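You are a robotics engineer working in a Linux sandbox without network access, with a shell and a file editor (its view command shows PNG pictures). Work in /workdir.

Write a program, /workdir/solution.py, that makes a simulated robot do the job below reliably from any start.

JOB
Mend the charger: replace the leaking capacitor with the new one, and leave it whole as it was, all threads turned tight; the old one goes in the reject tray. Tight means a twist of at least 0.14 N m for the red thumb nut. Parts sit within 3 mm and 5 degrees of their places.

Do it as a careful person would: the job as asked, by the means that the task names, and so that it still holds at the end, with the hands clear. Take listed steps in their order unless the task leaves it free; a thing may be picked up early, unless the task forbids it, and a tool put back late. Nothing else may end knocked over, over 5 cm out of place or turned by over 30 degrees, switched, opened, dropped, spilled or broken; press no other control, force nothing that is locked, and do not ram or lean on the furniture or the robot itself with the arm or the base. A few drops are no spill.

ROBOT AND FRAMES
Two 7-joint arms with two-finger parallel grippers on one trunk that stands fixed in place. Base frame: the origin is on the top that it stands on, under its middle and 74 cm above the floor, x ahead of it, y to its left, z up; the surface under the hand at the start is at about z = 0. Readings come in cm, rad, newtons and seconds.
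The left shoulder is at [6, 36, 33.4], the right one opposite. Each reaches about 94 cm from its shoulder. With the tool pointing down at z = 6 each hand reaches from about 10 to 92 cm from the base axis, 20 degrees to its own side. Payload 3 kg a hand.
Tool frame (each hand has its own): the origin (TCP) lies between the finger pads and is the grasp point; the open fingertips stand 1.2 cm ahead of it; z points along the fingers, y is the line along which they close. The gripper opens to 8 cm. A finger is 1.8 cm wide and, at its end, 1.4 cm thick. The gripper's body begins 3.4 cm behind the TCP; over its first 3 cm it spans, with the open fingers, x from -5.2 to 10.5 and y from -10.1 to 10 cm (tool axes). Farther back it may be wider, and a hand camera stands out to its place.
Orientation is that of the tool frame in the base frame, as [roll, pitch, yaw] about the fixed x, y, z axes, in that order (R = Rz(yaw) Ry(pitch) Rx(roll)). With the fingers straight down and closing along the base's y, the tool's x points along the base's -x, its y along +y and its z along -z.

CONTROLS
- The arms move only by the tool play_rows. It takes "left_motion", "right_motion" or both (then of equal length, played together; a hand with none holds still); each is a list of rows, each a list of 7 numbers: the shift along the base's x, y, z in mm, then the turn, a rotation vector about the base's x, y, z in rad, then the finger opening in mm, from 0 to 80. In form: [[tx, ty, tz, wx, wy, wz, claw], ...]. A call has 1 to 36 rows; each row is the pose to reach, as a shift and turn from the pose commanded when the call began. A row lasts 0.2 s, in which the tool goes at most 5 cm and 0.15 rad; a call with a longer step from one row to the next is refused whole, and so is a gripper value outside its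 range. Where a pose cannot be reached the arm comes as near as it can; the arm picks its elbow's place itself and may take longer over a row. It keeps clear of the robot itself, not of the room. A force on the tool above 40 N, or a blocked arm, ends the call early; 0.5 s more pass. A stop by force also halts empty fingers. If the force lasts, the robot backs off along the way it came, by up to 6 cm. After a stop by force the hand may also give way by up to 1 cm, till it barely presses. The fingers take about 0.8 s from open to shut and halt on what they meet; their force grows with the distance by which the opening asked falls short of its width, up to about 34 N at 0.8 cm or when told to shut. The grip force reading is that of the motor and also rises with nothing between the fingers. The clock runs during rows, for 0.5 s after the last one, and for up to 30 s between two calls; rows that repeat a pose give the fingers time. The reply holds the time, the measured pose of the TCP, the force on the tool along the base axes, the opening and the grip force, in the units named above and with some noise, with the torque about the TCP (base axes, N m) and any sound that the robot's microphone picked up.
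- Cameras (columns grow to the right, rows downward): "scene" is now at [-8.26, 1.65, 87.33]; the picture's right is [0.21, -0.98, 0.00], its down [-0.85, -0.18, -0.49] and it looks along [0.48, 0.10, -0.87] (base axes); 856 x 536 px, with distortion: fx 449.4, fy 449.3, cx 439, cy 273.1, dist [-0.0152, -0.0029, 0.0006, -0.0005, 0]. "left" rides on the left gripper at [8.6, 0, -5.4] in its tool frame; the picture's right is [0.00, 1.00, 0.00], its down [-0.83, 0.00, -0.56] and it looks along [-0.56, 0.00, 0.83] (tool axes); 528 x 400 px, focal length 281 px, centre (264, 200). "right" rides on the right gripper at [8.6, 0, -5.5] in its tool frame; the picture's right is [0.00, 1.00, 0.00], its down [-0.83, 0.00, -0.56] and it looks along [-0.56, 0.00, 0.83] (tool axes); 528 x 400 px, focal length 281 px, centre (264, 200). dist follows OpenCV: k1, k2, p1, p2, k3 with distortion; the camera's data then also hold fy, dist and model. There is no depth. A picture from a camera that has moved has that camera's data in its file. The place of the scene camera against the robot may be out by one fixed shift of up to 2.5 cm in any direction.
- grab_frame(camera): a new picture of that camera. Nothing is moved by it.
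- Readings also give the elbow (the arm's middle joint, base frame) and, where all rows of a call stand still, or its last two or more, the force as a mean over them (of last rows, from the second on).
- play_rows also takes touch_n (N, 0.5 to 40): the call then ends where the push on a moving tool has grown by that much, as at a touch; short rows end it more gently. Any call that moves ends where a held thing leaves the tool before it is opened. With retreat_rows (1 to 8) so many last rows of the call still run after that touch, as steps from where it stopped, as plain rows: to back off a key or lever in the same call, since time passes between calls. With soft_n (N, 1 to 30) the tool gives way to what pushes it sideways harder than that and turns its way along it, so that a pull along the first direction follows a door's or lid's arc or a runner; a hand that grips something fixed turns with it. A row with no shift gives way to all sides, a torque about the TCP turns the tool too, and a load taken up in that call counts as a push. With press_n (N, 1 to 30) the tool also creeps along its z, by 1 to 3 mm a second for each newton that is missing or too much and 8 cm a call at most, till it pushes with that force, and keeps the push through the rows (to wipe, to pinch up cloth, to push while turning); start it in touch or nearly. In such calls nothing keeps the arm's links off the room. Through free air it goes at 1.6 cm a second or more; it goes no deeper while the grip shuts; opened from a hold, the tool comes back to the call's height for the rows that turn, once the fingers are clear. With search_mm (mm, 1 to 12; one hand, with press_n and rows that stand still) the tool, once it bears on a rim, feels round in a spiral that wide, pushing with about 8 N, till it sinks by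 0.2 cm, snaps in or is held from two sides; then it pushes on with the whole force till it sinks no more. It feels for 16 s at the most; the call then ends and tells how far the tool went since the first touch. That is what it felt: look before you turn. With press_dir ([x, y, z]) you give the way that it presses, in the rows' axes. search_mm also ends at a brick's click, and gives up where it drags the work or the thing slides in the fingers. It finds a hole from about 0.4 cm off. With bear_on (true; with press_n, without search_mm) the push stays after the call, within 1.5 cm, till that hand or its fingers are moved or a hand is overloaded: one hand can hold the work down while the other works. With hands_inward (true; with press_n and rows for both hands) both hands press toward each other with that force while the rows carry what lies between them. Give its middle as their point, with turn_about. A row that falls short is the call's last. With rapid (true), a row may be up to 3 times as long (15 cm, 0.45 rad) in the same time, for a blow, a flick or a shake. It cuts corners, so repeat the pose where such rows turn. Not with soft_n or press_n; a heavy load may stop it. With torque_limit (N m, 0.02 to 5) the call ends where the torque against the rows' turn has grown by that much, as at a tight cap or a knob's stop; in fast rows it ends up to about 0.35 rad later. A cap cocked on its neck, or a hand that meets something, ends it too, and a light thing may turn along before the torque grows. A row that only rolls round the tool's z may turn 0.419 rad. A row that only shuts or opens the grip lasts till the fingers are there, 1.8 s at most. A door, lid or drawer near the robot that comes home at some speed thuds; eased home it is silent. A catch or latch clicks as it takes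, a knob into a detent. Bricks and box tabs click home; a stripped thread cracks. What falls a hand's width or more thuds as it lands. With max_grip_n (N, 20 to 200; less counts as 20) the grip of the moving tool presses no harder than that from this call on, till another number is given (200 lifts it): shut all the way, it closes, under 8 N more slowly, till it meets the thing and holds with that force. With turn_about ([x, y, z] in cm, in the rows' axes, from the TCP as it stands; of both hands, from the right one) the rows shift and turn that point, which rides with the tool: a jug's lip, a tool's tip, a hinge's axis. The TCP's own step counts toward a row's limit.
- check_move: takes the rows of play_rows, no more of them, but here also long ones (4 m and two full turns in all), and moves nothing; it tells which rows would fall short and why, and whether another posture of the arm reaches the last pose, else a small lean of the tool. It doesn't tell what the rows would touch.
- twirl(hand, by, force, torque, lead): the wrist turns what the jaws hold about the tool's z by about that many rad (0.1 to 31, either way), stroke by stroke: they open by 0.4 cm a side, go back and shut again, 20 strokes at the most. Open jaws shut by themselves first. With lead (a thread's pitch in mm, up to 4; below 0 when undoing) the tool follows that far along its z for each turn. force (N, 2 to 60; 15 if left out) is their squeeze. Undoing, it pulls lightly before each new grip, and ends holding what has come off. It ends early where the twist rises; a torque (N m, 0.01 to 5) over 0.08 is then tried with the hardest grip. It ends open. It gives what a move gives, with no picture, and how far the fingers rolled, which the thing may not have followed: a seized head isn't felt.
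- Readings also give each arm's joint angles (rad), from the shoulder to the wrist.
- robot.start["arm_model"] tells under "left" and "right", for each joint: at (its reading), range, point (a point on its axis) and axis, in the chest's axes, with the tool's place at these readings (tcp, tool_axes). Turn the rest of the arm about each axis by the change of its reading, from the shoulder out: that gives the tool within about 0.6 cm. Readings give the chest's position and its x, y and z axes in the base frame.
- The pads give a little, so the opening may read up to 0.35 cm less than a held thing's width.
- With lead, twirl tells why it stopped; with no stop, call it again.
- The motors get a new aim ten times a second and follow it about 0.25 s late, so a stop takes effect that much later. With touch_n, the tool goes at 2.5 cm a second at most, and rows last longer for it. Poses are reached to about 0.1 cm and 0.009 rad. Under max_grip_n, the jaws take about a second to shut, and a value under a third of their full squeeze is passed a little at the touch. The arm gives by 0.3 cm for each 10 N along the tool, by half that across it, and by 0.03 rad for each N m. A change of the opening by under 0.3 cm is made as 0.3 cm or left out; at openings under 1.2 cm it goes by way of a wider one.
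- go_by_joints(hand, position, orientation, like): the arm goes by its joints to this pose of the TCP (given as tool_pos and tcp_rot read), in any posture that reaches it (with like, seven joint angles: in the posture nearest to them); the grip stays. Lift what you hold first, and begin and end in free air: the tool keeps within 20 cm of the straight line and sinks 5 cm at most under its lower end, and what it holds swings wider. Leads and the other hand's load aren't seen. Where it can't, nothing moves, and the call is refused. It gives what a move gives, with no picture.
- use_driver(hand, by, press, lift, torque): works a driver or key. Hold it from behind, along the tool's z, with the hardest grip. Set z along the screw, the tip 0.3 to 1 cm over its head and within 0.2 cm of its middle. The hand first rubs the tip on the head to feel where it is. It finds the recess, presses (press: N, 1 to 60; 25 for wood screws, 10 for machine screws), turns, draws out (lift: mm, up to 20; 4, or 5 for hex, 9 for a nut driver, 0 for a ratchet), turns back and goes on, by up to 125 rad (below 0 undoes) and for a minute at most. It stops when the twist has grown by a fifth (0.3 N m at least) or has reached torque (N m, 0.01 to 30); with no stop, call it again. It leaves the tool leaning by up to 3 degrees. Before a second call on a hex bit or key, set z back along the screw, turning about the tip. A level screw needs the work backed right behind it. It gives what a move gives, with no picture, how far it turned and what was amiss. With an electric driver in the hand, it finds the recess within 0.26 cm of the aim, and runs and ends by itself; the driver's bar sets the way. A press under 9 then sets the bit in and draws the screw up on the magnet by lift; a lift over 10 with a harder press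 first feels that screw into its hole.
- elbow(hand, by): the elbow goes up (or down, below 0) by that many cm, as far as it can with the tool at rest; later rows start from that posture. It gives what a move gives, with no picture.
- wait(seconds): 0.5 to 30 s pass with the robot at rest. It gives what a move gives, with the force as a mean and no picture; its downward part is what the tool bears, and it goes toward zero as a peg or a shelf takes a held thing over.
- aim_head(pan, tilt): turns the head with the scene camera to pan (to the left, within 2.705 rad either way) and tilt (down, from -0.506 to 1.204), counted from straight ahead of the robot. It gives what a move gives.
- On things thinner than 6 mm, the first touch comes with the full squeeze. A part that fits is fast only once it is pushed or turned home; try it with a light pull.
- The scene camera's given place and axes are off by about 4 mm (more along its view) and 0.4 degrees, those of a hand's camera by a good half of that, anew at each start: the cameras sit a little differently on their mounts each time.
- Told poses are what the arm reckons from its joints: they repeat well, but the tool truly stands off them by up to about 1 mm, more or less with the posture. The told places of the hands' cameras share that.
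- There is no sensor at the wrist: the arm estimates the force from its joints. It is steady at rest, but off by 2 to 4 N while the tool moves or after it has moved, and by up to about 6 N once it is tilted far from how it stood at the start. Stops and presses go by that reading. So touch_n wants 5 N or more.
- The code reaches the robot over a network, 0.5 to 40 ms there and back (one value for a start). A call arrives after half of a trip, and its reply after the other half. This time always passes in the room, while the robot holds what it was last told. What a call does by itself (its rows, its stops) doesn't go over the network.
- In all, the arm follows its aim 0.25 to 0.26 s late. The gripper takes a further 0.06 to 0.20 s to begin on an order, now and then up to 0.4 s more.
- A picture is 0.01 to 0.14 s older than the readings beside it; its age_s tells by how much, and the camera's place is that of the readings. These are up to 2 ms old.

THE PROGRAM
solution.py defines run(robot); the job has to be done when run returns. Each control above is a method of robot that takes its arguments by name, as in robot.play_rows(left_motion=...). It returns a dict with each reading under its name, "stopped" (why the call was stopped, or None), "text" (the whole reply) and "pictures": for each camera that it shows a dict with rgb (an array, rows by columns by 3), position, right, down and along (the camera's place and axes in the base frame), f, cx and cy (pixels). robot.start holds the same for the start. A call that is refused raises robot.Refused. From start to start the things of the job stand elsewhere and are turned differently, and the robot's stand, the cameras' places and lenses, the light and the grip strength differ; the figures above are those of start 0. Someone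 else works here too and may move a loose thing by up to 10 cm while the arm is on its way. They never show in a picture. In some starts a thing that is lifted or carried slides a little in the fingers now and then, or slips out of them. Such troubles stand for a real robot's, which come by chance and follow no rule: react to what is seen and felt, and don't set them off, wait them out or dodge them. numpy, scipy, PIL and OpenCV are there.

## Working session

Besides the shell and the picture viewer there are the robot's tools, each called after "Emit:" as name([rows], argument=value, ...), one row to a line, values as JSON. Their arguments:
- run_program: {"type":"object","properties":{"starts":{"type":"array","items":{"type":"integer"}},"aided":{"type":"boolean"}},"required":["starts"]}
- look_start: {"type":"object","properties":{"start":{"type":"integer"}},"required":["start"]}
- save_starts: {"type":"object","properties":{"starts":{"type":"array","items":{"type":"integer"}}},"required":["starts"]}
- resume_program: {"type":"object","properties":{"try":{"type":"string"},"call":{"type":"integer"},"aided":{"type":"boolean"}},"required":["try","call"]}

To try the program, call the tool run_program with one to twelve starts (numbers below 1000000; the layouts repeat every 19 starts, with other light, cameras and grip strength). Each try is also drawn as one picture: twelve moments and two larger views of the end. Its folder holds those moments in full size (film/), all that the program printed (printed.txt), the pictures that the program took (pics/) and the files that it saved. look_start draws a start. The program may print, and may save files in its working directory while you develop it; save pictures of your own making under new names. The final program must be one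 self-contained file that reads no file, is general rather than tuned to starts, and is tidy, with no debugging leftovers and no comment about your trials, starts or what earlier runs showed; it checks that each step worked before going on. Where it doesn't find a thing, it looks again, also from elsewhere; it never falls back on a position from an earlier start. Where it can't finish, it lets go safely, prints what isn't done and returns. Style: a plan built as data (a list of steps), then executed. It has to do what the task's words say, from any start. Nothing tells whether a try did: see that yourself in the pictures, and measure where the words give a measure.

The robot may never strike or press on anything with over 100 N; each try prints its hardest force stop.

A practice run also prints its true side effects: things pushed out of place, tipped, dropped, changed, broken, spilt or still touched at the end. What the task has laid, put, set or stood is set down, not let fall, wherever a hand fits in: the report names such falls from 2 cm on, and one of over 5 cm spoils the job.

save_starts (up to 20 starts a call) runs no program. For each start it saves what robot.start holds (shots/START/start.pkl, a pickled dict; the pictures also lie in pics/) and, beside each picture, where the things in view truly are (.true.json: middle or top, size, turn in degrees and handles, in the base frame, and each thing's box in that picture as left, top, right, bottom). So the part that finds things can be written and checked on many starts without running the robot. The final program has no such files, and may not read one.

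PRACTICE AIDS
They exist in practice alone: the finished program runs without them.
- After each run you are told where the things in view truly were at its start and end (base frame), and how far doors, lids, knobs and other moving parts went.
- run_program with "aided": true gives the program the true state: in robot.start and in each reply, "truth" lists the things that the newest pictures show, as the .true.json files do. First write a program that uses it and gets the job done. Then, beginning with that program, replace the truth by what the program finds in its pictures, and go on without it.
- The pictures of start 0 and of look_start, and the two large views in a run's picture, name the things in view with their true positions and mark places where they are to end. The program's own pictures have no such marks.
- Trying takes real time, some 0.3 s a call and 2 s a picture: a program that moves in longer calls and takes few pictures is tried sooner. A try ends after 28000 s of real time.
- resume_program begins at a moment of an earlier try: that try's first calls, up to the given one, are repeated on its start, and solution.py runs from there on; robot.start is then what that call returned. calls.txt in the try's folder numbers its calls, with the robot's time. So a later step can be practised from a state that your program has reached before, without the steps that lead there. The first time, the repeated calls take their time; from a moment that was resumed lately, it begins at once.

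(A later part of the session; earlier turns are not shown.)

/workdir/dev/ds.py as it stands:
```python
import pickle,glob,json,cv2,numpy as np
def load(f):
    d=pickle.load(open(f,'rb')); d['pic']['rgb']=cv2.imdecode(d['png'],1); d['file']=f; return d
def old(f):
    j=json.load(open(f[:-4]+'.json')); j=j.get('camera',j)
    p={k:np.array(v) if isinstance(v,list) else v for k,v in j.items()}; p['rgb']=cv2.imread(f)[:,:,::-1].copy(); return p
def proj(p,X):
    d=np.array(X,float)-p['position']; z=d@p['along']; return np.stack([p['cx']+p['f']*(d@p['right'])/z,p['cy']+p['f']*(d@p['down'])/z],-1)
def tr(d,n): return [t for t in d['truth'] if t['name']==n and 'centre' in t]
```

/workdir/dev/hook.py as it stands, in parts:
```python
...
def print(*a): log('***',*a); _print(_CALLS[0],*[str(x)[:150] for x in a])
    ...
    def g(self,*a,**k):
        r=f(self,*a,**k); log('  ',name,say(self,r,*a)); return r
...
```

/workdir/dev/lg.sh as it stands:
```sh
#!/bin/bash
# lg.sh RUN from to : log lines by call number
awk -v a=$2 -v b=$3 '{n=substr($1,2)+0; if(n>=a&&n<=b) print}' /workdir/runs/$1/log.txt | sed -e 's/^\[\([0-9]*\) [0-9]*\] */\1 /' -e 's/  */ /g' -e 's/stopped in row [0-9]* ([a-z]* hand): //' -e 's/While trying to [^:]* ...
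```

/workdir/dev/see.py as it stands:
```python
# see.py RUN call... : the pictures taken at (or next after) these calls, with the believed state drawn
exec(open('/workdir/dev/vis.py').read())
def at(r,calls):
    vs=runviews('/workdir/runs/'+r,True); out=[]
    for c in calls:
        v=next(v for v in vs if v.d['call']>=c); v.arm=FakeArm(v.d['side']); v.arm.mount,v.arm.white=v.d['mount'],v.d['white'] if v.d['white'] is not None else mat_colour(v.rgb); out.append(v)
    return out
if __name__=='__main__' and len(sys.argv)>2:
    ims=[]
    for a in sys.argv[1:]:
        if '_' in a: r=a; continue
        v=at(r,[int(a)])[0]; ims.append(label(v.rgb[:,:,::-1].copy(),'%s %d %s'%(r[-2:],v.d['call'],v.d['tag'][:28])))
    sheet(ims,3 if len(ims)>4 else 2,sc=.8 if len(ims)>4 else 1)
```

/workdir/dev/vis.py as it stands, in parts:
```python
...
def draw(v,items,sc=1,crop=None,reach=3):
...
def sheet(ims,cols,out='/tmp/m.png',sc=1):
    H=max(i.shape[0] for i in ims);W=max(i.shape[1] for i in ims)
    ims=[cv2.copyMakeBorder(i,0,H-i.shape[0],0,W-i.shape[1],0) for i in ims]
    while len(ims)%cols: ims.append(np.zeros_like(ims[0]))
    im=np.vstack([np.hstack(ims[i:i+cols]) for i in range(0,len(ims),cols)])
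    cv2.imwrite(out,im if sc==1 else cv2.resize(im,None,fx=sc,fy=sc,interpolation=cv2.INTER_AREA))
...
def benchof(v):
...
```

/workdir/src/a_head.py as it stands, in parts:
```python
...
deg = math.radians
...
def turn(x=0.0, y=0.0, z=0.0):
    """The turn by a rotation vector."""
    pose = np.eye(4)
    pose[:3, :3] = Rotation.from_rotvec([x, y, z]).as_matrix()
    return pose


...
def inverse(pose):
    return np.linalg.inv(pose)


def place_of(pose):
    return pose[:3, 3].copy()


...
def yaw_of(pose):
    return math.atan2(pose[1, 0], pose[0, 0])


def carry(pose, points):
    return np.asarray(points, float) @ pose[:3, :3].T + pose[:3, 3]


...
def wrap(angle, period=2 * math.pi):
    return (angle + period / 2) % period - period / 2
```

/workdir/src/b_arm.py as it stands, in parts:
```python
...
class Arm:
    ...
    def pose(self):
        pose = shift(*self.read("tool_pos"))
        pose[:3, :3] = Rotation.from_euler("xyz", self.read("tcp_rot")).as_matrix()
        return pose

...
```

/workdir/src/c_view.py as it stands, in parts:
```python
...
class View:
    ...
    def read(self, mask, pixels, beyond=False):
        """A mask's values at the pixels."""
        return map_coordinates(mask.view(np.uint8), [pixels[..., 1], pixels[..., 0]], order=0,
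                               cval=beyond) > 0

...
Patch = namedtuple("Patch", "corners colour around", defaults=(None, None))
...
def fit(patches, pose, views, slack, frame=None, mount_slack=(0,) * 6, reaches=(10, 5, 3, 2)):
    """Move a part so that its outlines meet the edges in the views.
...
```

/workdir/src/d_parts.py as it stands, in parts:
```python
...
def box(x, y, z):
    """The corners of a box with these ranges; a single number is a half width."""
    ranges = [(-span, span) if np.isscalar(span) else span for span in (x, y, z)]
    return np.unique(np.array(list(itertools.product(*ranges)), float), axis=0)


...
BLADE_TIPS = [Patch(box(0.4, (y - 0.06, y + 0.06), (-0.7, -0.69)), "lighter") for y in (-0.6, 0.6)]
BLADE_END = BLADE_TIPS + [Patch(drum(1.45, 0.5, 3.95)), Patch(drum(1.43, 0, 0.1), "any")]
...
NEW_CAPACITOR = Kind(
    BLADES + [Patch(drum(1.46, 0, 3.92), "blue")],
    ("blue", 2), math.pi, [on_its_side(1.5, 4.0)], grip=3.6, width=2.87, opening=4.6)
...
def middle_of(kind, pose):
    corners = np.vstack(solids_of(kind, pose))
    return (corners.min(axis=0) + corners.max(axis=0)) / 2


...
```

```bash
cd /workdir && cat dev/vis.py; cat > dev/bl.py <<'E'
__name__='x'; exec(open('/workdir/dev/see.py').read())
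CASES=[('033_start19',260,71),('033_start19',270,72),('033_start23',341,91),('033_start23',349,91),('033_start24',243,93),('033_start24',253,93),('033_start29',247,75),('033_start29',255,75),('033_start35',316,104),('033_start35',326,104),('026_start2',224,91),('026_start2',232,92)]
for r,c,ty in CASES[2:4]:
    v=at(r,[c])[0]; b=benchof(v); p=b.parts['new capacitor']
    poses=[p.pose@turn(z=deg(roll)) for roll in range(0,180,15)]
    fits=[fit(BLADE_END,pose,[v],(0.3,0.3,0.3,0.05,0.05,0.2),reaches=(10,5,3,2)) for pose in poses]
    tips=[fit(BLADE_TIPS,f.pose,[v],(0.03,0.03,0,0,0,0.03),reaches=(3,2)) for f in fits]
    print(r,c,ty)
    for f,t in zip(fits,tips): print('  %.1f s%.2f -> %.1f s%.2f'%(math.degrees(yaw_of(f.pose))%180,f.support,math.degrees(yaw_of(t.pose))%180,t.support),place_of(t.pose))
E
python3 dev/bl.py
```

```text
import sys,os; sys.path.insert(0,'/workdir/dev')
import glob as _g
exec(compile(''.join(open(_f).read() for _f in sorted(_g.glob('/workdir/src/*.py'))),'src','exec'),globals())
from ds import load,old,tr,glob,pickle
np.set_printoptions(precision=2,suppress=True,linewidth=200)
class FakeArm:
    def __init__(s,side='right'): s.mount=np.zeros(6); s.white=None; s.side=side
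def mkview(d,arm):
    arm.pose,arm.gap=d['pose'],d['gap']; v=View(d['pic'],arm); v.d=d; return v
def runviews(r,calibrated=False):
    arms={'left':FakeArm('left'),'right':FakeArm()}
    vs=[mkview(d,arms[d['side']]) for d in map(load,sorted(glob.glob(r+'/v*.pkl')))]
    for s,a in arms.items():
        p=[v for v in vs if v.arm is a]
        if p:
            a.white=p[-1].d.get('white'); 
            if a.white is None: a.white=mat_colour(p[0].rgb)
            if calibrated: a.mount=p[-1].d['mount']
    return vs
def oldview(f,arm,gap):
    p=old(f); cam=shift(*p['position']); cam[:3,:3]=np.array([p['right'],p['down'],p['along']]).T
    m=shift(8.6,0,-5.45); m[:3,:3]=np.array([[0,1,0],[-.8274,0,-.5617],[-.5617,0,.8274]]).T
    return mkview(dict(pic=p,pose=cam@inverse(m),gap=gap),arm)
def draw(v,items,sc=1,crop=None,reach=3):
    im=v.rgb[:,:,::-1].copy(); im[v.hidden]=im[v.hidden]//2+np.array([60,0,60],np.uint8)
    im=cv2.resize(im,None,fx=sc,fy=sc,interpolation=cv2.INTER_CUBIC); allp=[]
    for patches,pose in items:
        for patch,pts,px,n in outline(v,patches,pose):
            o=v.edges(px,n,patch.colour,patch.around,reach); allp.append(px)
            for p,k in zip(px,o):
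                c=(0,0,255) if not np.isfinite(k) else (0,255,0) if abs(k)<1.2 else (0,255,255)
                cv2.circle(im,tuple(((p+.5)*sc*8-4).round().astype(int).tolist()),8 if sc>1 else 5,c,-1,cv2.LINE_AA,3)
    if crop:
        c=(np.vstack(allp).mean(0) if allp else np.array([264,200]))*sc; w,h=crop
        im=cv2.getRectSubPix(im,(w,h),(float(np.clip(c[0],w/2,im.shape[1]-w/2)),float(np.clip(c[1],h/2,im.shape[0]-h/2))))
    return im
PAL={'mat':(90,140,90),'green':(0,255,0),'red':(0,0,255),'orange':(0,140,255),'beige':(120,220,240),'steel blue':(200,150,60),'blue':(255,0,0),'grey':(150,150,150),'white':(255,255,255),'brown':(0,60,110)}
def classes(v):
    im=np.zeros_like(v.rgb); im[:]=(120,0,120)
    for k in ('grey','mat','green','brown','orange','red','steel blue','blue','beige'): im[v.mask(k)]=PAL[k]
    im[v.mask('white')&(np.indices(im.shape[:2]).sum(0)%2==0)]=255
    return im
def sheet(ims,cols,out='/tmp/m.png',sc=1):
    H=max(i.shape[0] for i in ims);W=max(i.shape[1] for i in ims)
    ims=[cv2.copyMakeBorder(i,0,H-i.shape[0],0,W-i.shape[1],0) for i in ims]
    while len(ims)%cols: ims.append(np.zeros_like(ims[0]))
    im=np.vstack([np.hstack(ims[i:i+cols]) for i in range(0,len(ims),cols)])
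    cv2.imwrite(out,im if sc==1 else cv2.resize(im,None,fx=sc,fy=sc,interpolation=cv2.INTER_AREA))
def label(im,t): cv2.putText(im,t,(4,14),0,0.5,(0,255,255),1); return im
def dims(model,P0,obs,fixed=(),iters=(8,5,3,3)):
    "obs: list of [views,pose,slack]; refines the dimensions and the poses together"
    keys=[k for k in P0 if k not in fixed]; n=len(obs); mk=lambda P:model(type('P',(),P)); P0=dict(P0)
    for reach in iters:
        rows=[];rhs=[];M=mk(P0); Md={key:mk({**P0,key:P0[key]+.01}) for key in keys}
        for i,(vs,pose,slack) in enumerate(obs):
            for v in vs:
                for patch,pts,px,nr in outline(v,M,pose):
                    o=v.edges(px,nr,patch.colour,patch.around,reach); g=np.isfinite(o); pts,px,nr,o=pts[g],px[g],nr[g],o[g]
                    if not len(o): continue
                    k=[j for j,m in enumerate(M) if m is patch][0]; J=np.zeros((len(o),len(keys)+6*n))
                    lo,hi=patch.corners.min(0),patch.corners.max(0); fr=(pts-lo)/np.maximum(hi-lo,1e-9)
                    for j,key in enumerate(keys):
                        c2=Md[key][k].corners; l2,h2=c2.min(0),c2.max(0)
                        J[:,j]=((v.project(carry(pose,l2+fr*(h2-l2)))-px)*nr).sum(1)/.01
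                    for a in range(6):
                        d=np.zeros(6);d[a]=1e-3; J[:,len(keys)+6*i+a]=((v.project(carry(pose@nudge(d),pts))-px)*nr).sum(1)/1e-3
                    w=1/np.sqrt(1+(o/(reach/4))**2); rows.append(J*w[:,None]); rhs.append(o*w)
        pri=np.r_[[.3]*len(keys),np.concatenate([np.maximum(o[2],1e-6) for o in obs])]
        A=np.vstack(rows+[np.diag(1/pri)]);b=np.r_[np.concatenate(rhs),np.zeros(len(pri))]
        x=np.linalg.lstsq(A,b,rcond=None)[0]
        for j,k in enumerate(keys): P0[k]=round(float(P0[k]+x[j]),3)
        for i,o in enumerate(obs): o[1]=o[1]@nudge(x[len(keys)+6*i:][:6])
    print('rms %.2f'%np.std(b-A@x),P0); return mk(P0)
def benchof(v):
    "Bench as the program knew it when the picture was taken"
    b=Bench(); th={'charger':b.charger,'reject tray':b.tray,**b.parts}; s=v.d['state']
    class A(Arm):
        pose=v.tool
        def __init__(s): pass
    arm=A(); by={**th,'left':arm,'right':arm,None:None}
    for k,(c,o) in s['things'].items(): th[k].carrier,th[k].offset=by[c],o
    b.th=th; b.held=[p for k,p in th.items() if s['things'][k][0]==v.d['side']]; return b
033_start23 341 91
  91.9 s0.96 -> 91.9 s0.97 [38.13  0.34 27.29]
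  93.0 s0.96 -> 92.7 s0.97 [38.14  0.33 27.29]
  115.3 s0.63 -> 115.2 s0.29 [38.11  0.46 27.26]
  140.0 s0.62 -> 139.9 s0.19 [38.12  0.32 27.27]
  160.4 s0.59 -> 160.3 s0.13 [38.12  0.36 27.28]
  167.8 s0.56 -> 167.8 s0.00 [38.13  0.38 27.29]
  1.0 s0.50 -> 1.0 s0.00 [38.12  0.38 27.29]
  13.1 s0.52 -> 13.1 s0.00 [38.13  0.38 27.29]
  21.0 s0.56 -> 21.0 s0.00 [38.13  0.37 27.29]
  37.1 s0.60 -> 37.1 s0.00 [38.12  0.37 27.29]
  68.3 s0.65 -> 68.4 s0.25 [38.13  0.5  27.25]
  90.5 s0.96 -> 90.9 s0.97 [38.14  0.3  27.29]
033_start23 349 91
  131.3 s0.25 -> 131.3 s0.00 [37.99 -0.84 25.84]
  145.7 s0.25 -> 145.7 s0.00 [37.96 -0.81 25.67]
  159.0 s0.20 -> 159.0 s0.00 [37.92 -0.81 25.69]
  170.7 s0.25 -> 170.7 s0.00 [37.99 -0.84 25.84]
  0.8 s0.25 -> 0.8 s0.00 [37.96 -0.81 25.67]
  12.1 s0.21 -> 12.1 s0.00 [37.93 -0.81 25.69]
  23.6 s0.28 -> 23.6 s0.00 [37.99 -0.83 25.83]
  35.9 s0.23 -> 35.9 s0.00 [37.96 -0.82 25.68]
  52.7 s0.20 -> 52.7 s0.00 [37.92 -0.81 25.69]
  71.9 s0.25 -> 71.9 s0.00 [37.99 -0.84 25.84]
  91.3 s0.25 -> 91.3 s0.00 [37.96 -0.81 25.67]
  113.0 s0.21 -> 113.0 s0.00 [37.93 -0.81 25.69]
```

```bash
cd /workdir && cat > dev/bl.py <<'E'
__name__='x'; exec(open('/workdir/dev/see.py').read())
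CASES=[('033_start19',260,270,71,72),('033_start23',341,349,91,91),('033_start24',243,253,93,93),('033_start29',247,255,75,75),('033_start35',316,326,104,104),('026_start2',224,232,91,92)]
def old_gauge(pose,v,verbose=False):
    poses=[pose@turn(z=deg(roll)) for roll in range(0,180,15)]
    fits=[fit(BLADE_END,pose,[v],(0.3,0.3,0.3,0.05,0.05,0.2),reaches=(10,5,3,2)) for pose in poses]
    tips=[fit(BLADE_TIPS,f.pose,[v],(0.03,0.03,0,0,0,0.03),reaches=(3,2)) for f in fits]
    if verbose:
        for f,t in zip(fits,tips):
            if t.support>.5: print('  %.1f s%.2f -> %.1f s%.2f'%(math.degrees(yaw_of(f.pose))%180,f.support,math.degrees(yaw_of(t.pose))%180,t.support),place_of(t.pose))
    return max(tips,key=lambda f:f.support)
if __name__=='x' and len(sys.argv)>1:
  ims=[]
  for r,c1,c2,t1,t2 in CASES[:3]:
    v1,v2=at(r,[c1,c2]); p=benchof(v1).parts['new capacitor']
    print(r,t1,t2); f1=old_gauge(p.pose,v1,True); print(); f2=old_gauge(f1.pose,v2,True)
    for v,f in((v1,f1),(v2,f2)): ims.append(draw(v,[(BLADE_TIPS,f.pose)],6,(520,440)))
  sheet(ims,3,sc=.9)
E
python3 dev/bl.py 1
```

```text
033_start19 71 72
  64.7 s0.84 -> 64.8 s0.77 [38.11  0.43 27.31]
  70.6 s0.90 -> 70.7 s0.94 [38.11  0.49 27.33]
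  75.6 s0.83 -> 75.3 s0.86 [38.1   0.5  27.32]

  71.5 s0.74 -> 71.5 s0.93 [38.23  0.61 27.33]
  76.1 s0.70 -> 75.8 s0.93 [38.24  0.61 27.34]
  66.0 s0.72 -> 66.3 s0.83 [38.24  0.63 27.34]
033_start23 91 91
  91.9 s0.96 -> 91.9 s0.97 [38.13  0.34 27.29]
  93.0 s0.96 -> 92.7 s0.97 [38.14  0.33 27.29]
  90.5 s0.96 -> 90.9 s0.97 [38.14  0.3  27.29]

  90.8 s0.86 -> 90.8 s0.79 [38.27  0.42 27.27]
  96.7 s0.89 -> 96.4 s0.75 [38.28  0.42 27.27]
  83.5 s0.92 -> 83.8 s0.89 [38.28  0.43 27.28]
033_start24 93 93
  93.0 s0.88 -> 93.1 s0.91 [38.04  0.24 27.4 ]
  95.5 s0.92 -> 95.2 s0.97 [38.05  0.26 27.39]
  90.8 s0.92 -> 91.1 s0.88 [38.05  0.28 27.4 ]

  94.2 s0.90 -> 94.1 s0.92 [38.11  0.31 27.33]
  104.3 s0.78 -> 104.0 s0.63 [38.11  0.39 27.33]
  85.2 s0.90 -> 85.4 s0.93 [38.1   0.42 27.34]
```

View /tmp/m.png

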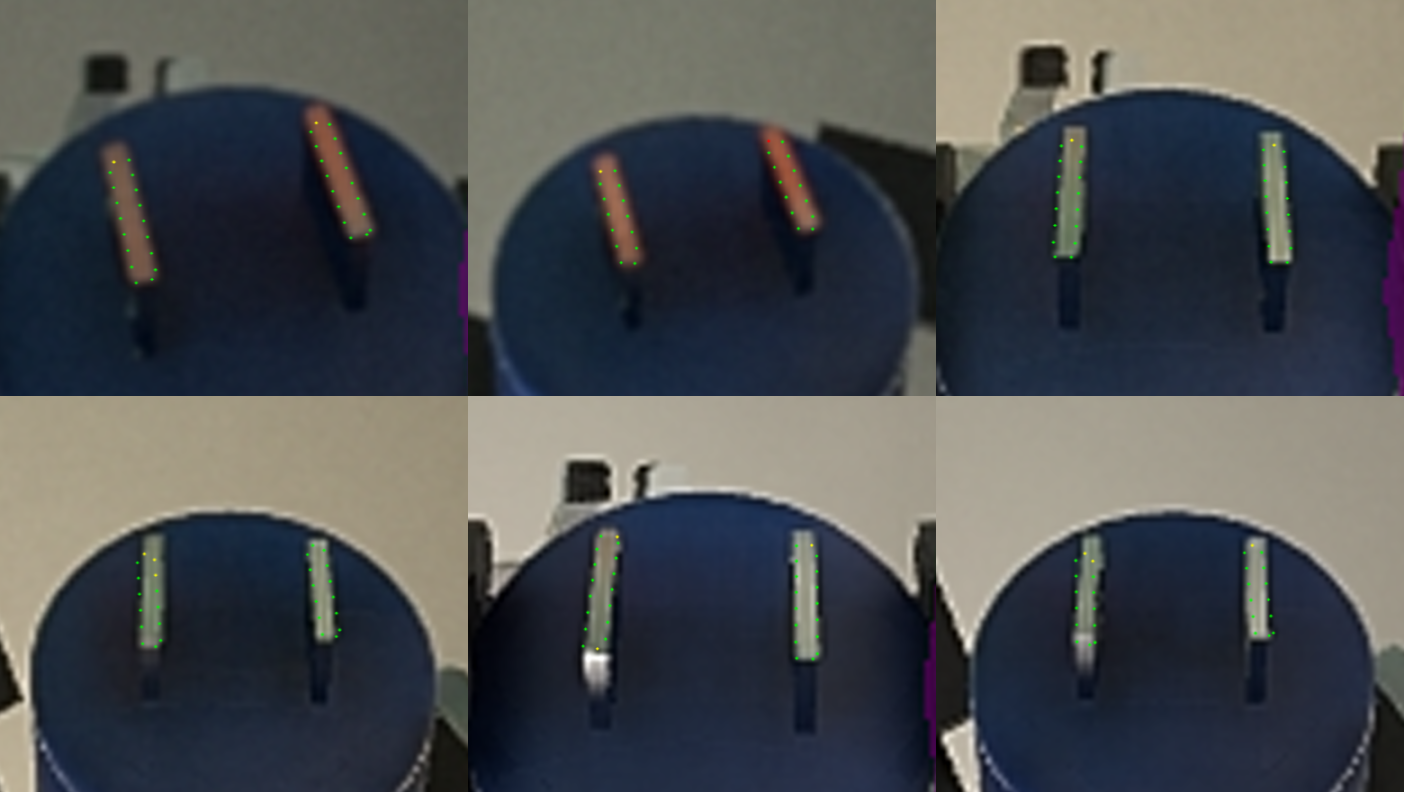

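```bash
cd /workdir && cat > dev/bl2.py <<'E'
exec(open('/workdir/dev/bl.py').read().replace("len(sys.argv)>1","0"))
obs=[];L=[]
for r,c1,c2,t1,t2 in CASES:
    v1,v2=at(r,[c1,c2]); p=benchof(v1).parts['new capacitor']
    f1=old_gauge(p.pose,v1); f2=old_gauge(f1.pose,v2)
    L+=[(v1,f1.pose,t1),(v2,f2.pose,t2)]
pickle.dump([p for v,p,t in L],open('/tmp/bl.pkl','wb'))
for hl,th,z in((.4,.06,-.7),(.44,.07,-.7),(.44,.06,-.7)):
  T=[Patch(box(hl,(y-th,y+th),(z,z+.01)),'lighter') for y in(-.6,.6)]
  out=[]
  for v,pose,t in L:
    o=[]
    for d in(-7,0,7):
        f=fit(T,pose@turn(z=deg(d)),[v],(.2,.2,.5,0,0,2.),reaches=(4,3,3,2)); o.append(wrap(math.degrees(yaw_of(f.pose))-t,180))
    out.append('%s s%.2f d%s'%(np.round(o,1),f.support,carry(inverse(pose),place_of(f.pose))))
  print(hl,th); print('\n'.join(out))
E
python3 dev/bl2.py
```

```text
0.4 0.06
[-0.5 -0.4 -0.4] s0.94 d[ 0. -0.  0.]
[ 0.  -0.1  1. ] s0.93 d[-0.04  0.01 -0.07]
[0.7 0.7 0.7] s0.94 d[-0.15 -0.01  0.06]
[0.7 0.  0.2] s0.79 d[0.   0.01 0.19]
[-0.3 -0.2 -1. ] s0.94 d[-0.09  0.    0.01]
[-0.7  0.5 -0.3] s0.86 d[0.02 0.   0.13]
[ 0.1 -0.1  0.3] s0.88 d[-0.09 -0.   -0.  ]
[-0.1  0.   0.1] s0.96 d[-0.02 -0.    0.03]
[0.8 0.9 0.8] s0.94 d[ 0.03 -0.    0.04]
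[0.3 0.2 0.3] s0.89 d[ 0.02 -0.    0.06]
[0.8 0.8 0.4] s0.94 d[ 0.03  0.   -0.1 ]
[0.4 0.  0.7] s0.93 d[ 0.04  0.   -0.04]
0.44 0.07
[-0.3 -0.3 -0.2] s1.00 d[ 0.03  0.02 -0.1 ]
[-0.5 -0.5 -0.6] s0.97 d[-0.    0.   -0.05]
[0.8 0.7 0.7] s1.00 d[-0.11 -0.01  0.1 ]
[-0.4 -0.2 -0.6] s0.87 d[0.09 0.02 0.13]
[0.2 0.2 0.3] s0.97 d[-0.05  0.    0.03]
[-0.8 -0.7  0.2] s0.87 d[0.07 0.   0.12]
[0.2 0.2 0.2] s1.00 d[-0.06 -0.01  0.05]
[0.1 0.1 0.2] s0.97 d[-0.07 -0.01  0.04]
[0.9 0.9 1. ] s1.00 d[ 0.07 -0.    0.03]
[0.4 0.4 0.4] s1.00 d[ 0.06 -0.01  0.05]
[0.6 0.5 0.6] s1.00 d[ 0.01  0.   -0.05]
[-0.6 -0.6 -0.6] s1.00 d[0.05 0.   0.01]
0.44 0.06
[-0.8 -0.6 -0.6] s1.00 d[ 0.02  0.01 -0.08]
[-0.3 -0.6 -0.3] s0.97 d[-0.01  0.01 -0.04]
[0.5 0.5 0.5] s1.00 d[-0.11 -0.01  0.09]
[-1.   2.1  0.5] s0.80 d[-0.01  0.01  0.21]
[0.1 0.1 0.1] s0.97 d[-0.05  0.    0.04]
[-2.  -2.  -1.9] s0.93 d[0.07 0.01 0.03]
[-0.1 -0.1 -0.1] s1.00 d[-0.04 -0.    0.02]
[0.3 0.3 0.4] s0.93 d[-0.05 -0.    0.01]
[0.7 0.7 0.8] s1.00 d[ 0.06 -0.    0.02]
[0.4 0.2 0.3] s1.00 d[ 0.06 -0.    0.04]
[0.9 1.  0.9] s1.00 d[-0.02  0.   -0.09]
[-0.2 -0.2 -0.2] s1.00 d[ 0.02  0.   -0.02]
```

```bash
cd /workdir && cat > dev/bl3.py <<'E'
exec(open('/workdir/dev/bl.py').read().replace("len(sys.argv)>1","0"))
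T=[Patch(box(.44,(y-.07,y+.07),(-.7,-.69)),'lighter') for y in(-.6,.6)]
E_=T+BLADE_END[2:]
for r,c1,c2,t1,t2 in CASES:
    v1,v2=at(r,[c1,c2]); pose=benchof(v1).parts['new capacitor'].pose
    for v,t in((v1,t1),(v2,t2)):
        fs=[fit(E_,pose@turn(z=deg(roll)),[v],(.3,.3,.3,.02,.02,2.),reaches=(10,5,3,2)) for roll in range(0,180,15)]
        ts=[fit(T,f.pose,[v],(.1,.1,.1,0,0,2.),reaches=(4,3,3,2)) for f in fs]
        f=max(fs,key=lambda f:f.support); g=max(ts,key=lambda f:f.support); h=ts[[x is f for x in fs].index(True)]
        tr_=[x for x in v.d['truth'] if x['name']=='new capacitor'][0]
        print(r,' | '.join('%.1f s%.2f %s'%(wrap(math.degrees(yaw_of(x.pose))-t,180),x.support,middle_of(NEW_CAPACITOR,x.pose)-tr_['centre']) for x in(f,g,h)),'wrong:%.2f'%max([x.support for x in ts if abs(wrap(math.degrees(yaw_of(x.pose))-t,180))>2]))
        pose=g.pose
E
python3 dev/bl3.py
```

```text
033_start19 0.3 s0.92 [0.02 0.07 0.31] | 0.4 s1.00 [0.02 0.1  0.3 ] | 0.4 s1.00 [0.02 0.09 0.3 ] wrong:0.18
033_start19 -0.1 s0.83 [0.05 0.09 0.31] | -0.1 s0.97 [0.05 0.09 0.31] | -0.1 s0.97 [0.05 0.09 0.31] wrong:0.26
033_start23 0.3 s0.94 [ 0.22 -0.35  0.28] | 0.7 s1.00 [ 0.22 -0.39  0.28] | 0.8 s1.00 [ 0.22 -0.37  0.28] wrong:0.28
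033_start23 -2.1 s0.91 [ 0.17 -0.35  0.36] | -1.2 s0.97 [ 0.17 -0.38  0.36] | -1.3 s0.97 [ 0.17 -0.37  0.36] wrong:0.93
033_start24 -0.5 s0.95 [ 0.06 -0.27  0.08] | 0.2 s0.97 [ 0.06 -0.28  0.07] | 0.2 s0.97 [ 0.06 -0.28  0.07] wrong:0.19
033_start24 -1.0 s0.91 [ 0.11 -0.24  0.02] | -0.8 s0.93 [ 0.12 -0.27  0.02] | -0.5 s0.93 [ 0.11 -0.25  0.01] wrong:0.23
033_start29 0.4 s0.98 [-0.15 -0.21  0.26] | 0.5 s1.00 [-0.15 -0.13  0.24] | 0.5 s1.00 [-0.15 -0.22  0.26] wrong:0.19
033_start29 0.3 s0.83 [-0.13 -0.16  0.34] | 0.3 s0.97 [-0.13 -0.14  0.32] | 0.4 s0.97 [-0.13 -0.17  0.33] wrong:0.31
033_start35 0.3 s0.84 [ 0.19 -0.28  0.15] | 0.3 s1.00 [ 0.2  -0.29  0.13] | 0.6 s1.00 [ 0.2  -0.28  0.13] wrong:0.17
033_start35 0.7 s0.88 [ 0.16 -0.15  0.24] | 0.7 s1.00 [ 0.16 -0.16  0.24] | 0.7 s1.00 [ 0.16 -0.16  0.24] wrong:0.31
026_start2 0.7 s0.92 [ 0.14 -0.09  0.46] | 0.6 s1.00 [ 0.14 -0.08  0.46] | 0.6 s1.00 [ 0.14 -0.08  0.46] wrong:0.20
026_start2 -0.8 s0.89 [ 0.13 -0.01  0.4 ] | -0.7 s1.00 [ 0.13 -0.01  0.39] | -0.7 s1.00 [ 0.13 -0.01  0.39] wrong:0.22
```

```bash
cd /workdir && grep -h -i "snap\|click\|since the first\|pop" runs/033_start*/log.txt runs/026_start2/log.txt | cut -c1-260; grep -h "heard" runs/03[234]*/log.txt | sed 's/.*heard/heard/' | cut -c1-60 | sort | uniq -c
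```

```text
[184 569]    play_rows z7.51 F [0.8, 0.0, -0.8] gap 2.88 heard: pop 
[282 738]    play_rows z6.06 F [1.0, 1.1, 0.7] gap 2.88 the right tool went since the first touch: [-0.03, -0.2, -0.43] | heard: snap | stopped in row 2 (right hand): it sank and bears again, or is held from two sides 
[185 570]    play_rows z7.58 F [1.0, -0.9, -0.9] gap 2.87 heard: pop 
[191 575]    play_rows z7.55 F [0.4, 0.6, -2.0] gap 2.88 heard: pop 
[242 592]    play_rows z7.53 F [-0.4, -0.9, -1.9] gap 2.86 heard: pop 
[361 825]    play_rows z6.56 F [-1.6, 0.3, -1.8] gap 2.86 the right tool went since the first touch: [0.52, 0.17, -0.35] | stopped in row 2 (right hand): it sank and bears again, or is held from two sides 
[362 833]    play_rows z6.23 F [0.5, -0.3, -0.5] gap 2.86 the right tool went since the first touch: [-0.18, 0.11, -0.3] | stopped in row 2 (right hand): it sank and bears again, or is held from two sides 
[186 568]    play_rows z7.52 F [1.5, -0.6, -0.1] gap 2.88 heard: pop 
[265 706]    play_rows z6.04 F [1.3, -1.2, 1.2] gap 2.88 the right tool went since the first touch: [0.26, 0.0, -0.34] | stopped in row 2 (right hand): it sank and bears again, or is held from two sides 
[266 713]    play_rows z6.02 F [1.2, -1.0, 0.1] gap 2.88 the right tool went since the first touch: [-0.16, -0.33, -0.03] | heard: snap | stopped in row 2 (right hand): it sank and bears again, or is held from two sides 
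[192 585]    play_rows z7.55 F [0.3, -2.0, 0.3] gap 2.88 heard: pop 
[185 600]    play_rows z7.55 F [0.3, 1.4, -0.8] gap 2.89 heard: pop 
[202 570]    play_rows z7.57 F [0.0, 0.0, -0.7] gap 2.89 heard: pop 
[191 583]    play_rows z7.52 F [-0.2, -0.2, 0.5] gap 2.88 heard: pop 
[267 717]    play_rows z6.20 F [1.4, 0.6, 1.4] gap 2.88 the right tool went since the first touch: [-0.12, -0.19, -0.45] | heard: snap | stopped in row 2 (right hand): it sank and bears again, or is held from two sides 
[189 572]    play_rows z7.47 F [0.4, 0.8, -2.3] gap 2.87 heard: pop 
[262 842]    play_rows z7.48 F [0.0, 1.1, -0.2] gap 2.88 heard: pop | stops so far: 1, the hardest at 40 N 
[338 969]    play_rows z6.04 F [-0.9, 2.8, 1.9] gap 2.88 the right tool went since the first touch: [0.04, 0.02, -0.54] | heard: snap | stops so far: 1, the hardest at 40 N | stopped in row 2 (right hand): it sank and bears again, or is held from two sides 
[195 542]    play_rows z7.51 F [-0.8, -0.6, 0.1] gap 2.88 heard: pop 
[246 634]    play_rows z6.19 F [-0.2, -0.7, 2.2] gap 2.88 the right tool went since the first touch: [-0.13, 0.09, -0.49] | heard: snap | stopped in row 3 (right hand): it sank and bears again, or is held from two sides 
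     10 heard: pop 
      1 heard: pop | stops so far: 1, the hardest at 40 N 
      3 heard: snap | stopped in row 2 (right hand): it sank and bea
      1 heard: snap | stops so far: 1, the hardest at 40 N | stopped
      1 heard: thud | stopped (left hand): the held thing left the t
```

```bash
cd /workdir && for s in 19 24 29; do dev/lg.sh 033_start$s 0 2000 200 | grep -A14 "STEP 10" | tail -0;  dev/lg.sh 033_start$s 0 2000 200 | grep -B8 -A0 "STEP 11"; done; dev/lg.sh 033_start35 40 200 210 | head -70
```

```text
270 gauge_blades right hold[-0.06 -0.08 3.68] spin-32.9 [38.23 -0.77 28.71] yaw71.9 tilt45.4 err[0.03 0.03 0.31] true 72.0/45
277 gauge hold[-0.16 0.03 3.66] rot[ 0.9 -2.2 -32.9] s0.87 [32.57 15.22 13.97] yaw89.8 tilt2.9 err[-0.03 0.22 -0.13] true 90.0/1
277 confirm charger d[ 0.01 -0.05 0. ] dyaw-0.2 s0.83
280 play_rows z6.52 F [-0.7, 0.7, 0.8] gap 2.88 TOUCH 
281 gauge hold[-0.15 0.01 3.57] rot[ 1.5 -4.4 -32.9] s0.93 [32.69 15.25 4.57] yaw89.7 tilt2.1 err[-0.01 0.15 -0.03] true 90.0/3
281 slide_home new capacitor left 0.49 F[-0.7 0.7 0.8]
282 play_rows z6.06 F [1.0, 1.1, 0.7] gap 2.88 the right tool went since the first touch: [-0.03, -0.2, -0.43] | heard: snap | it sank and bears again, or is held from two sides 
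283 gauge hold[-0.3 -0.05 3.53] rot[ 2.4 -7.4 -32.8] s0.92 [32.71 15.1 4.16] yaw90.4 tilt5.4 err[ 0.01 0.1 -0.04] true 90.0/1
285 STEP 11 put the board back j [ 1. 0.5 0.1 -0.9]
260 gauge hold[-0.21 -0.12 3.56] rot[-1.8 -2.6 33.7] s0.87 [22.81 14.98 14.04] yaw90.6 tilt3.2 err[ 0.11 -0.02 -0.16] true 89.0/1
260 confirm charger d[ 0.06 -0.06 0. ] dyaw-0.2 s0.78
263 play_rows z6.39 F [2.0, 0.0, 0.4] gap 2.88 TOUCH 
264 gauge hold[-0.28 -0.12 3.53] rot[-2.4 -4.5 33.6] s0.90 [22.92 15. 4.47] yaw90.5 tilt2.1 err[ 0.12 -0. -0.13] true 89.0/2
264 slide_home new capacitor left 0.40 F[2. 0. 0.4]
265 play_rows z6.04 F [1.3, -1.2, 1.2] gap 2.88 the right tool went since the first touch: [0.26, 0.0, -0.34] | it sank and bears again, or is held from two sides 
266 play_rows z6.02 F [1.2, -1.0, 0.1] gap 2.88 the right tool went since the first touch: [-0.16, -0.33, -0.03] | heard: snap | it sank and bears again, or is held from two sides 
267 gauge hold[-0.4 -0.12 3.49] rot[-2.6 -5.7 33.6] s0.77 [22.96 14.8 4.17] yaw90.0 tilt4.5 err[ 0.16 -0. -0.13] true 90.0/4
269 STEP 11 put the board back j [0.7 0.4 0.5 0.4]
255 gauge_blades right hold[-0.07 0.05 3.66] spin-31.0 [37.76 -0.98 28.74] yaw74.9 tilt45.3 err[-0.14 -0.08 0.34] true 75.0/45
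262 gauge hold[-0.26 0.08 3.75] rot[ 0.6 -2.8 -31. ] s0.84 [27.48 15.22 13.83] yaw90.4 tilt3.0 err[-0.22 0.12 -0.07] true 91.0/0
262 confirm charger d[ 0.02 -0.09 0. ] dyaw-0.1 s0.88
265 play_rows z6.64 F [-1.0, 1.4, 0.6] gap 2.88 TOUCH 
266 gauge hold[-0.28 0.05 3.69] rot[ 0.9 -4. -31. ] s0.87 [27.49 15.27 4.55] yaw90.6 tilt1.0 err[-0.11 0.17 -0.05] true 91.0/3
266 slide_home new capacitor left 0.49 F[-1. 1.4 0.6]
267 play_rows z6.20 F [1.4, 0.6, 1.4] gap 2.88 the right tool went since the first touch: [-0.12, -0.19, -0.45] | heard: snap | it sank and bears again, or is held from two sides 
268 gauge hold[-0.38 0.05 3.67] rot[ 1. -5.1 -31. ] s0.89 [27.42 15.17 4.15] yaw90.5 tilt3.5 err[-0.18 0.17 -0.05] true 90.0/3
270 STEP 11 put the board back j [ 1. 0.4 0.1 -0.8]
41 {'old capa': False, 'new capa': (23, -12, 0), 'board': False, 'first sl': (32, -9, 90), 'second s': (20, 4, 30), 'guard': (17, -8, 90), 'first nu': (28, 35, 30), 'second n': False}
41 STEP 3 undo the first thumb nut j [ 1.6 0.3 -0.4 -0.4]
44 find charger [25.93 20. 5.6 ] yaw90.2 err[-0.07 -0. -0. ] true -90.0/0
47 confirm charger d[-0. 0.04 0. ] dyaw0.0 s0.71
51 twirl z12.02 F [-0.1, 1.0, 2.0] gap 3.44 fingers rolled: -16.232 | strokes: 6 T[-0.16, -0.08, 0.05]
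55 twirl z12.25 F [-2.1, 1.5, 1.8] gap 3.19 fingers rolled: -16.232 | strokes: 6 T[-0.23, -0.3, 0.1]
57 twirl z12.80 F [-0.2, 1.1, -1.4] gap 2.13 fingers rolled: -6.807 | strokes: 3 | stopped: it has come off its thread and is still held T[-0.14, 0.05, 0.06]
57 take hold[0.01 0. 1.45] rot[-0.4 -0.1 -0. ] gap2.13
59 play_rows z17.99 F [0.7, 1.5, -1.0] gap 1.23 the held thing left the tool 
59 *** the first nut slipped out of the fingers.
61 elbow z17.99 F [-1.8, 2.2, 2.7] gap 1.23 right hand OOR: row 1 
69 triangulate first nut s0.94 [22.69 14.13 11.4 ] yaw38.0 tilt0.4 err[-0.01 -0.07 -0. ] true 26.0/0
72 find first nut [22.71 14.13 11.4 ] yaw38.8 tilt0.4 err[ 0.01 -0.07 -0. ] true 26.0/0
73 choose_grasp right True [22.71 14.14 12.16] yaw39 cost0.0
76 confirm first nut d[ 0.03 -0.01 0. ] dyaw-0.1 s0.93
80 take hold[0.02 0. 1.47] rot[-0.2 0.1 0. ] gap2.07
81 play_rows z12.17 F [-1.0, 0.4, 0.9] gap 2.04 TOUCH 
83 *** the first nut is stuck.
87 find charger [25.89 19.94 5.6 ] yaw90.1 err[-0.01 -0.06 -0. ] true -90.0/0
90 confirm charger d[ 0.01 -0.03 0. ] dyaw0.0 s0.72
95 twirl z12.63 F [-2.7, 2.9, 2.1] gap 3.25 fingers rolled: -11.135 | strokes: 9 | stopped: it turns too hard, or the strokes slip, at about 0.49 N m T[-0.3, -0.19, 0.09]
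97 twirl z13.13 F [-0.7, 2.5, 0.7] gap 3.25 fingers rolled: -10.228 | strokes: 10 T[-0.35, -0.1, 0.07]
99 twirl z13.39 F [-0.6, 1.1, 1.9] gap 0.0 stops so far: 1, the hardest at 40 N | stopped: the force on the tool passed its limit at 40 N (the readings are from after the stop) T[-0.22, -0.05, 0.14]
102 twirl z13.40 F [-0.7, 0.2, 0.2] gap 0.0 stops so far: 1, the hardest at 40 N | fingers rolled: 0.0 | strokes: 0 | stopped: the jaws are shut, and hold nothing T[-0.15, 0.01, 0.12]
104 twirl z13.37 F [-0.8, -0.5, 0.4] gap 0.0 stops so far: 1, the hardest at 40 N | fingers rolled: 0.0 | strokes: 0 | stopped: the jaws are shut, and hold nothing T[-0.03, -0.07, 0.05]
106 twirl z13.38 F [-1.6, 0.1, 0.7] gap 0.0 stops so far: 1, the hardest at 40 N | fingers rolled: 0.0 | strokes: 0 | stopped: the jaws are shut, and hold nothing T[-0.14, -0.14, 0.09]
108 *** the first nut does not come off.
112 find charger [25.83 19.88 5.6 ] yaw90.4 err[-0.07 -0.02 -0. ] true -90.0/0
115 confirm charger d[ 0.06 -0.01 0. ] dyaw-0.1 s0.72
119 twirl z12.73 F [-1.3, 1.4, 1.2] gap 1.99 stops so far: 1, the hardest at 40 N | fingers rolled: -4.538 | strokes: 2 | stopped: it has come off its thread and is still held T[-0.3, -0.08, 0.09]
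119 take hold[-0.16 0. 1.45] rot[ 0. -0. -0.] gap1.99
122 elbow z18.04 F [0.2, 0.2, -0.6] gap 1.99 right hand OOR: row 1 | stops so far: 1, the hardest at 40 N 
126 gauge hold[-0.28 -0.02 1.58] rot[ 0. -0.5 0. ] s0.81 [28.14 34.99 17.04] yaw29.6 tilt0.4 err[ 0.14 -0.01 -0.16] true 6.0/0
127 elbow z17.99 F [0.1, 1.2, 1.5] gap 1.99 right hand OOR: row 1 | stops so far: 1, the hardest at 40 N 
130 play_rows z1.49 F [-0.6, 1.4, 2.6] gap 1.99 stops so far: 1, the hardest at 40 N | TOUCH 
132 STEP 4 undo the second thumb nut j [0.7 1.2 0.8 1.1]
134 elbow z4.50 F [-1.3, 2.2, 1.3] gap 3.39 right hand OOR: row 1 | stops so far: 1, the hardest at 40 N 
136 find charger [25.89 19.91 5.6 ] yaw90.2 err[-0.01 0.01 0. ] true -90.0/0
138 elbow z18.01 F [-0.6, 2.2, 0.7] gap 3.39 right hand OOR: row 1 | stops so far: 1, the hardest at 40 N 
140 confirm charger d[ 0.02 -0.02 0. ] dyaw0.1 s0.79
146 twirl z11.93 F [0.6, 1.1, 0.5] gap 3.42 stops so far: 1, the hardest at 40 N | fingers rolled: -16.232 | strokes: 6 T[-0.15, 0.06, 0.07]
148 twirl z12.21 F [-2.2, -0.4, 2.2] gap 3.3 stops so far: 1, the hardest at 40 N | fingers rolled: -16.232 | strokes: 6 T[-0.03, -0.23, -0.03]
150 twirl z12.81 F [-1.7, 0.8, -1.7] gap 2.13 stops so far: 1, the hardest at 40 N | fingers rolled: -6.807 | strokes: 3 | stopped: it has come off its thread and is still held T[-0.08, -0.18, -0.08]
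150 take hold[0.01 0. 1.45] rot[-0.2 -0.2 -0. ] gap2.13
153 elbow z18.02 F [-1.6, 1.3, 0.2] gap 2.1 right hand OOR: row 1 | stops so far: 1, the hardest at 40 N 
160 gauge hold[-0.1 -0. 1.69] rot[-0.2 -0.4 0. ] s0.82 [15.03 12.06 17.04] yaw59.7 tilt0.4 err[ 0.03 0.06 -0.06] true 113.0/0
163 play_rows z1.59 F [0.1, 1.8, 2.1] gap 2.1 stops so far: 1, the hardest at 40 N | TOUCH 
165 STEP 5 lift off the guard j [1.3 0.4 0.1 0.4]
168 find charger [25.86 19.93 5.6 ] yaw90.4 err[-0.04 0.03 0. ] true -90.0/0
171 confirm charger d[ 0.02 -0.09 0. ] dyaw0.2 s0.86
176 take hold[-0.02 0. 1.65] rot[-0.1 0.5 0. ] gap5.46
182 gauge hold[0.02 0.01 1.63] rot[-0. 0.4 -0.1] s0.92 [16.95 -8.11 17.11] yaw90.2 tilt0.5 err[ 0.05 -0.01 0.01] true -90.0/0
185 play_rows z1.61 F [0.2, 0.2, 6.3] gap 5.46 stops so far: 1, the hardest at 40 N | TOUCH 
187 STEP 6 lift off the first sleeve j [0.9 0.2 0.1 0. ]
190 find charger [25.84 19.89 5.6 ] yaw90.5 err[-0.06 -0.01 0. ] true -90.0/0
193 confirm charger d[0. 0.09 0. ] dyaw0.2 s0.74
198 take hold[0. 0. 2.66] rot[ 0. -0.2 0. ] gap1.43
```

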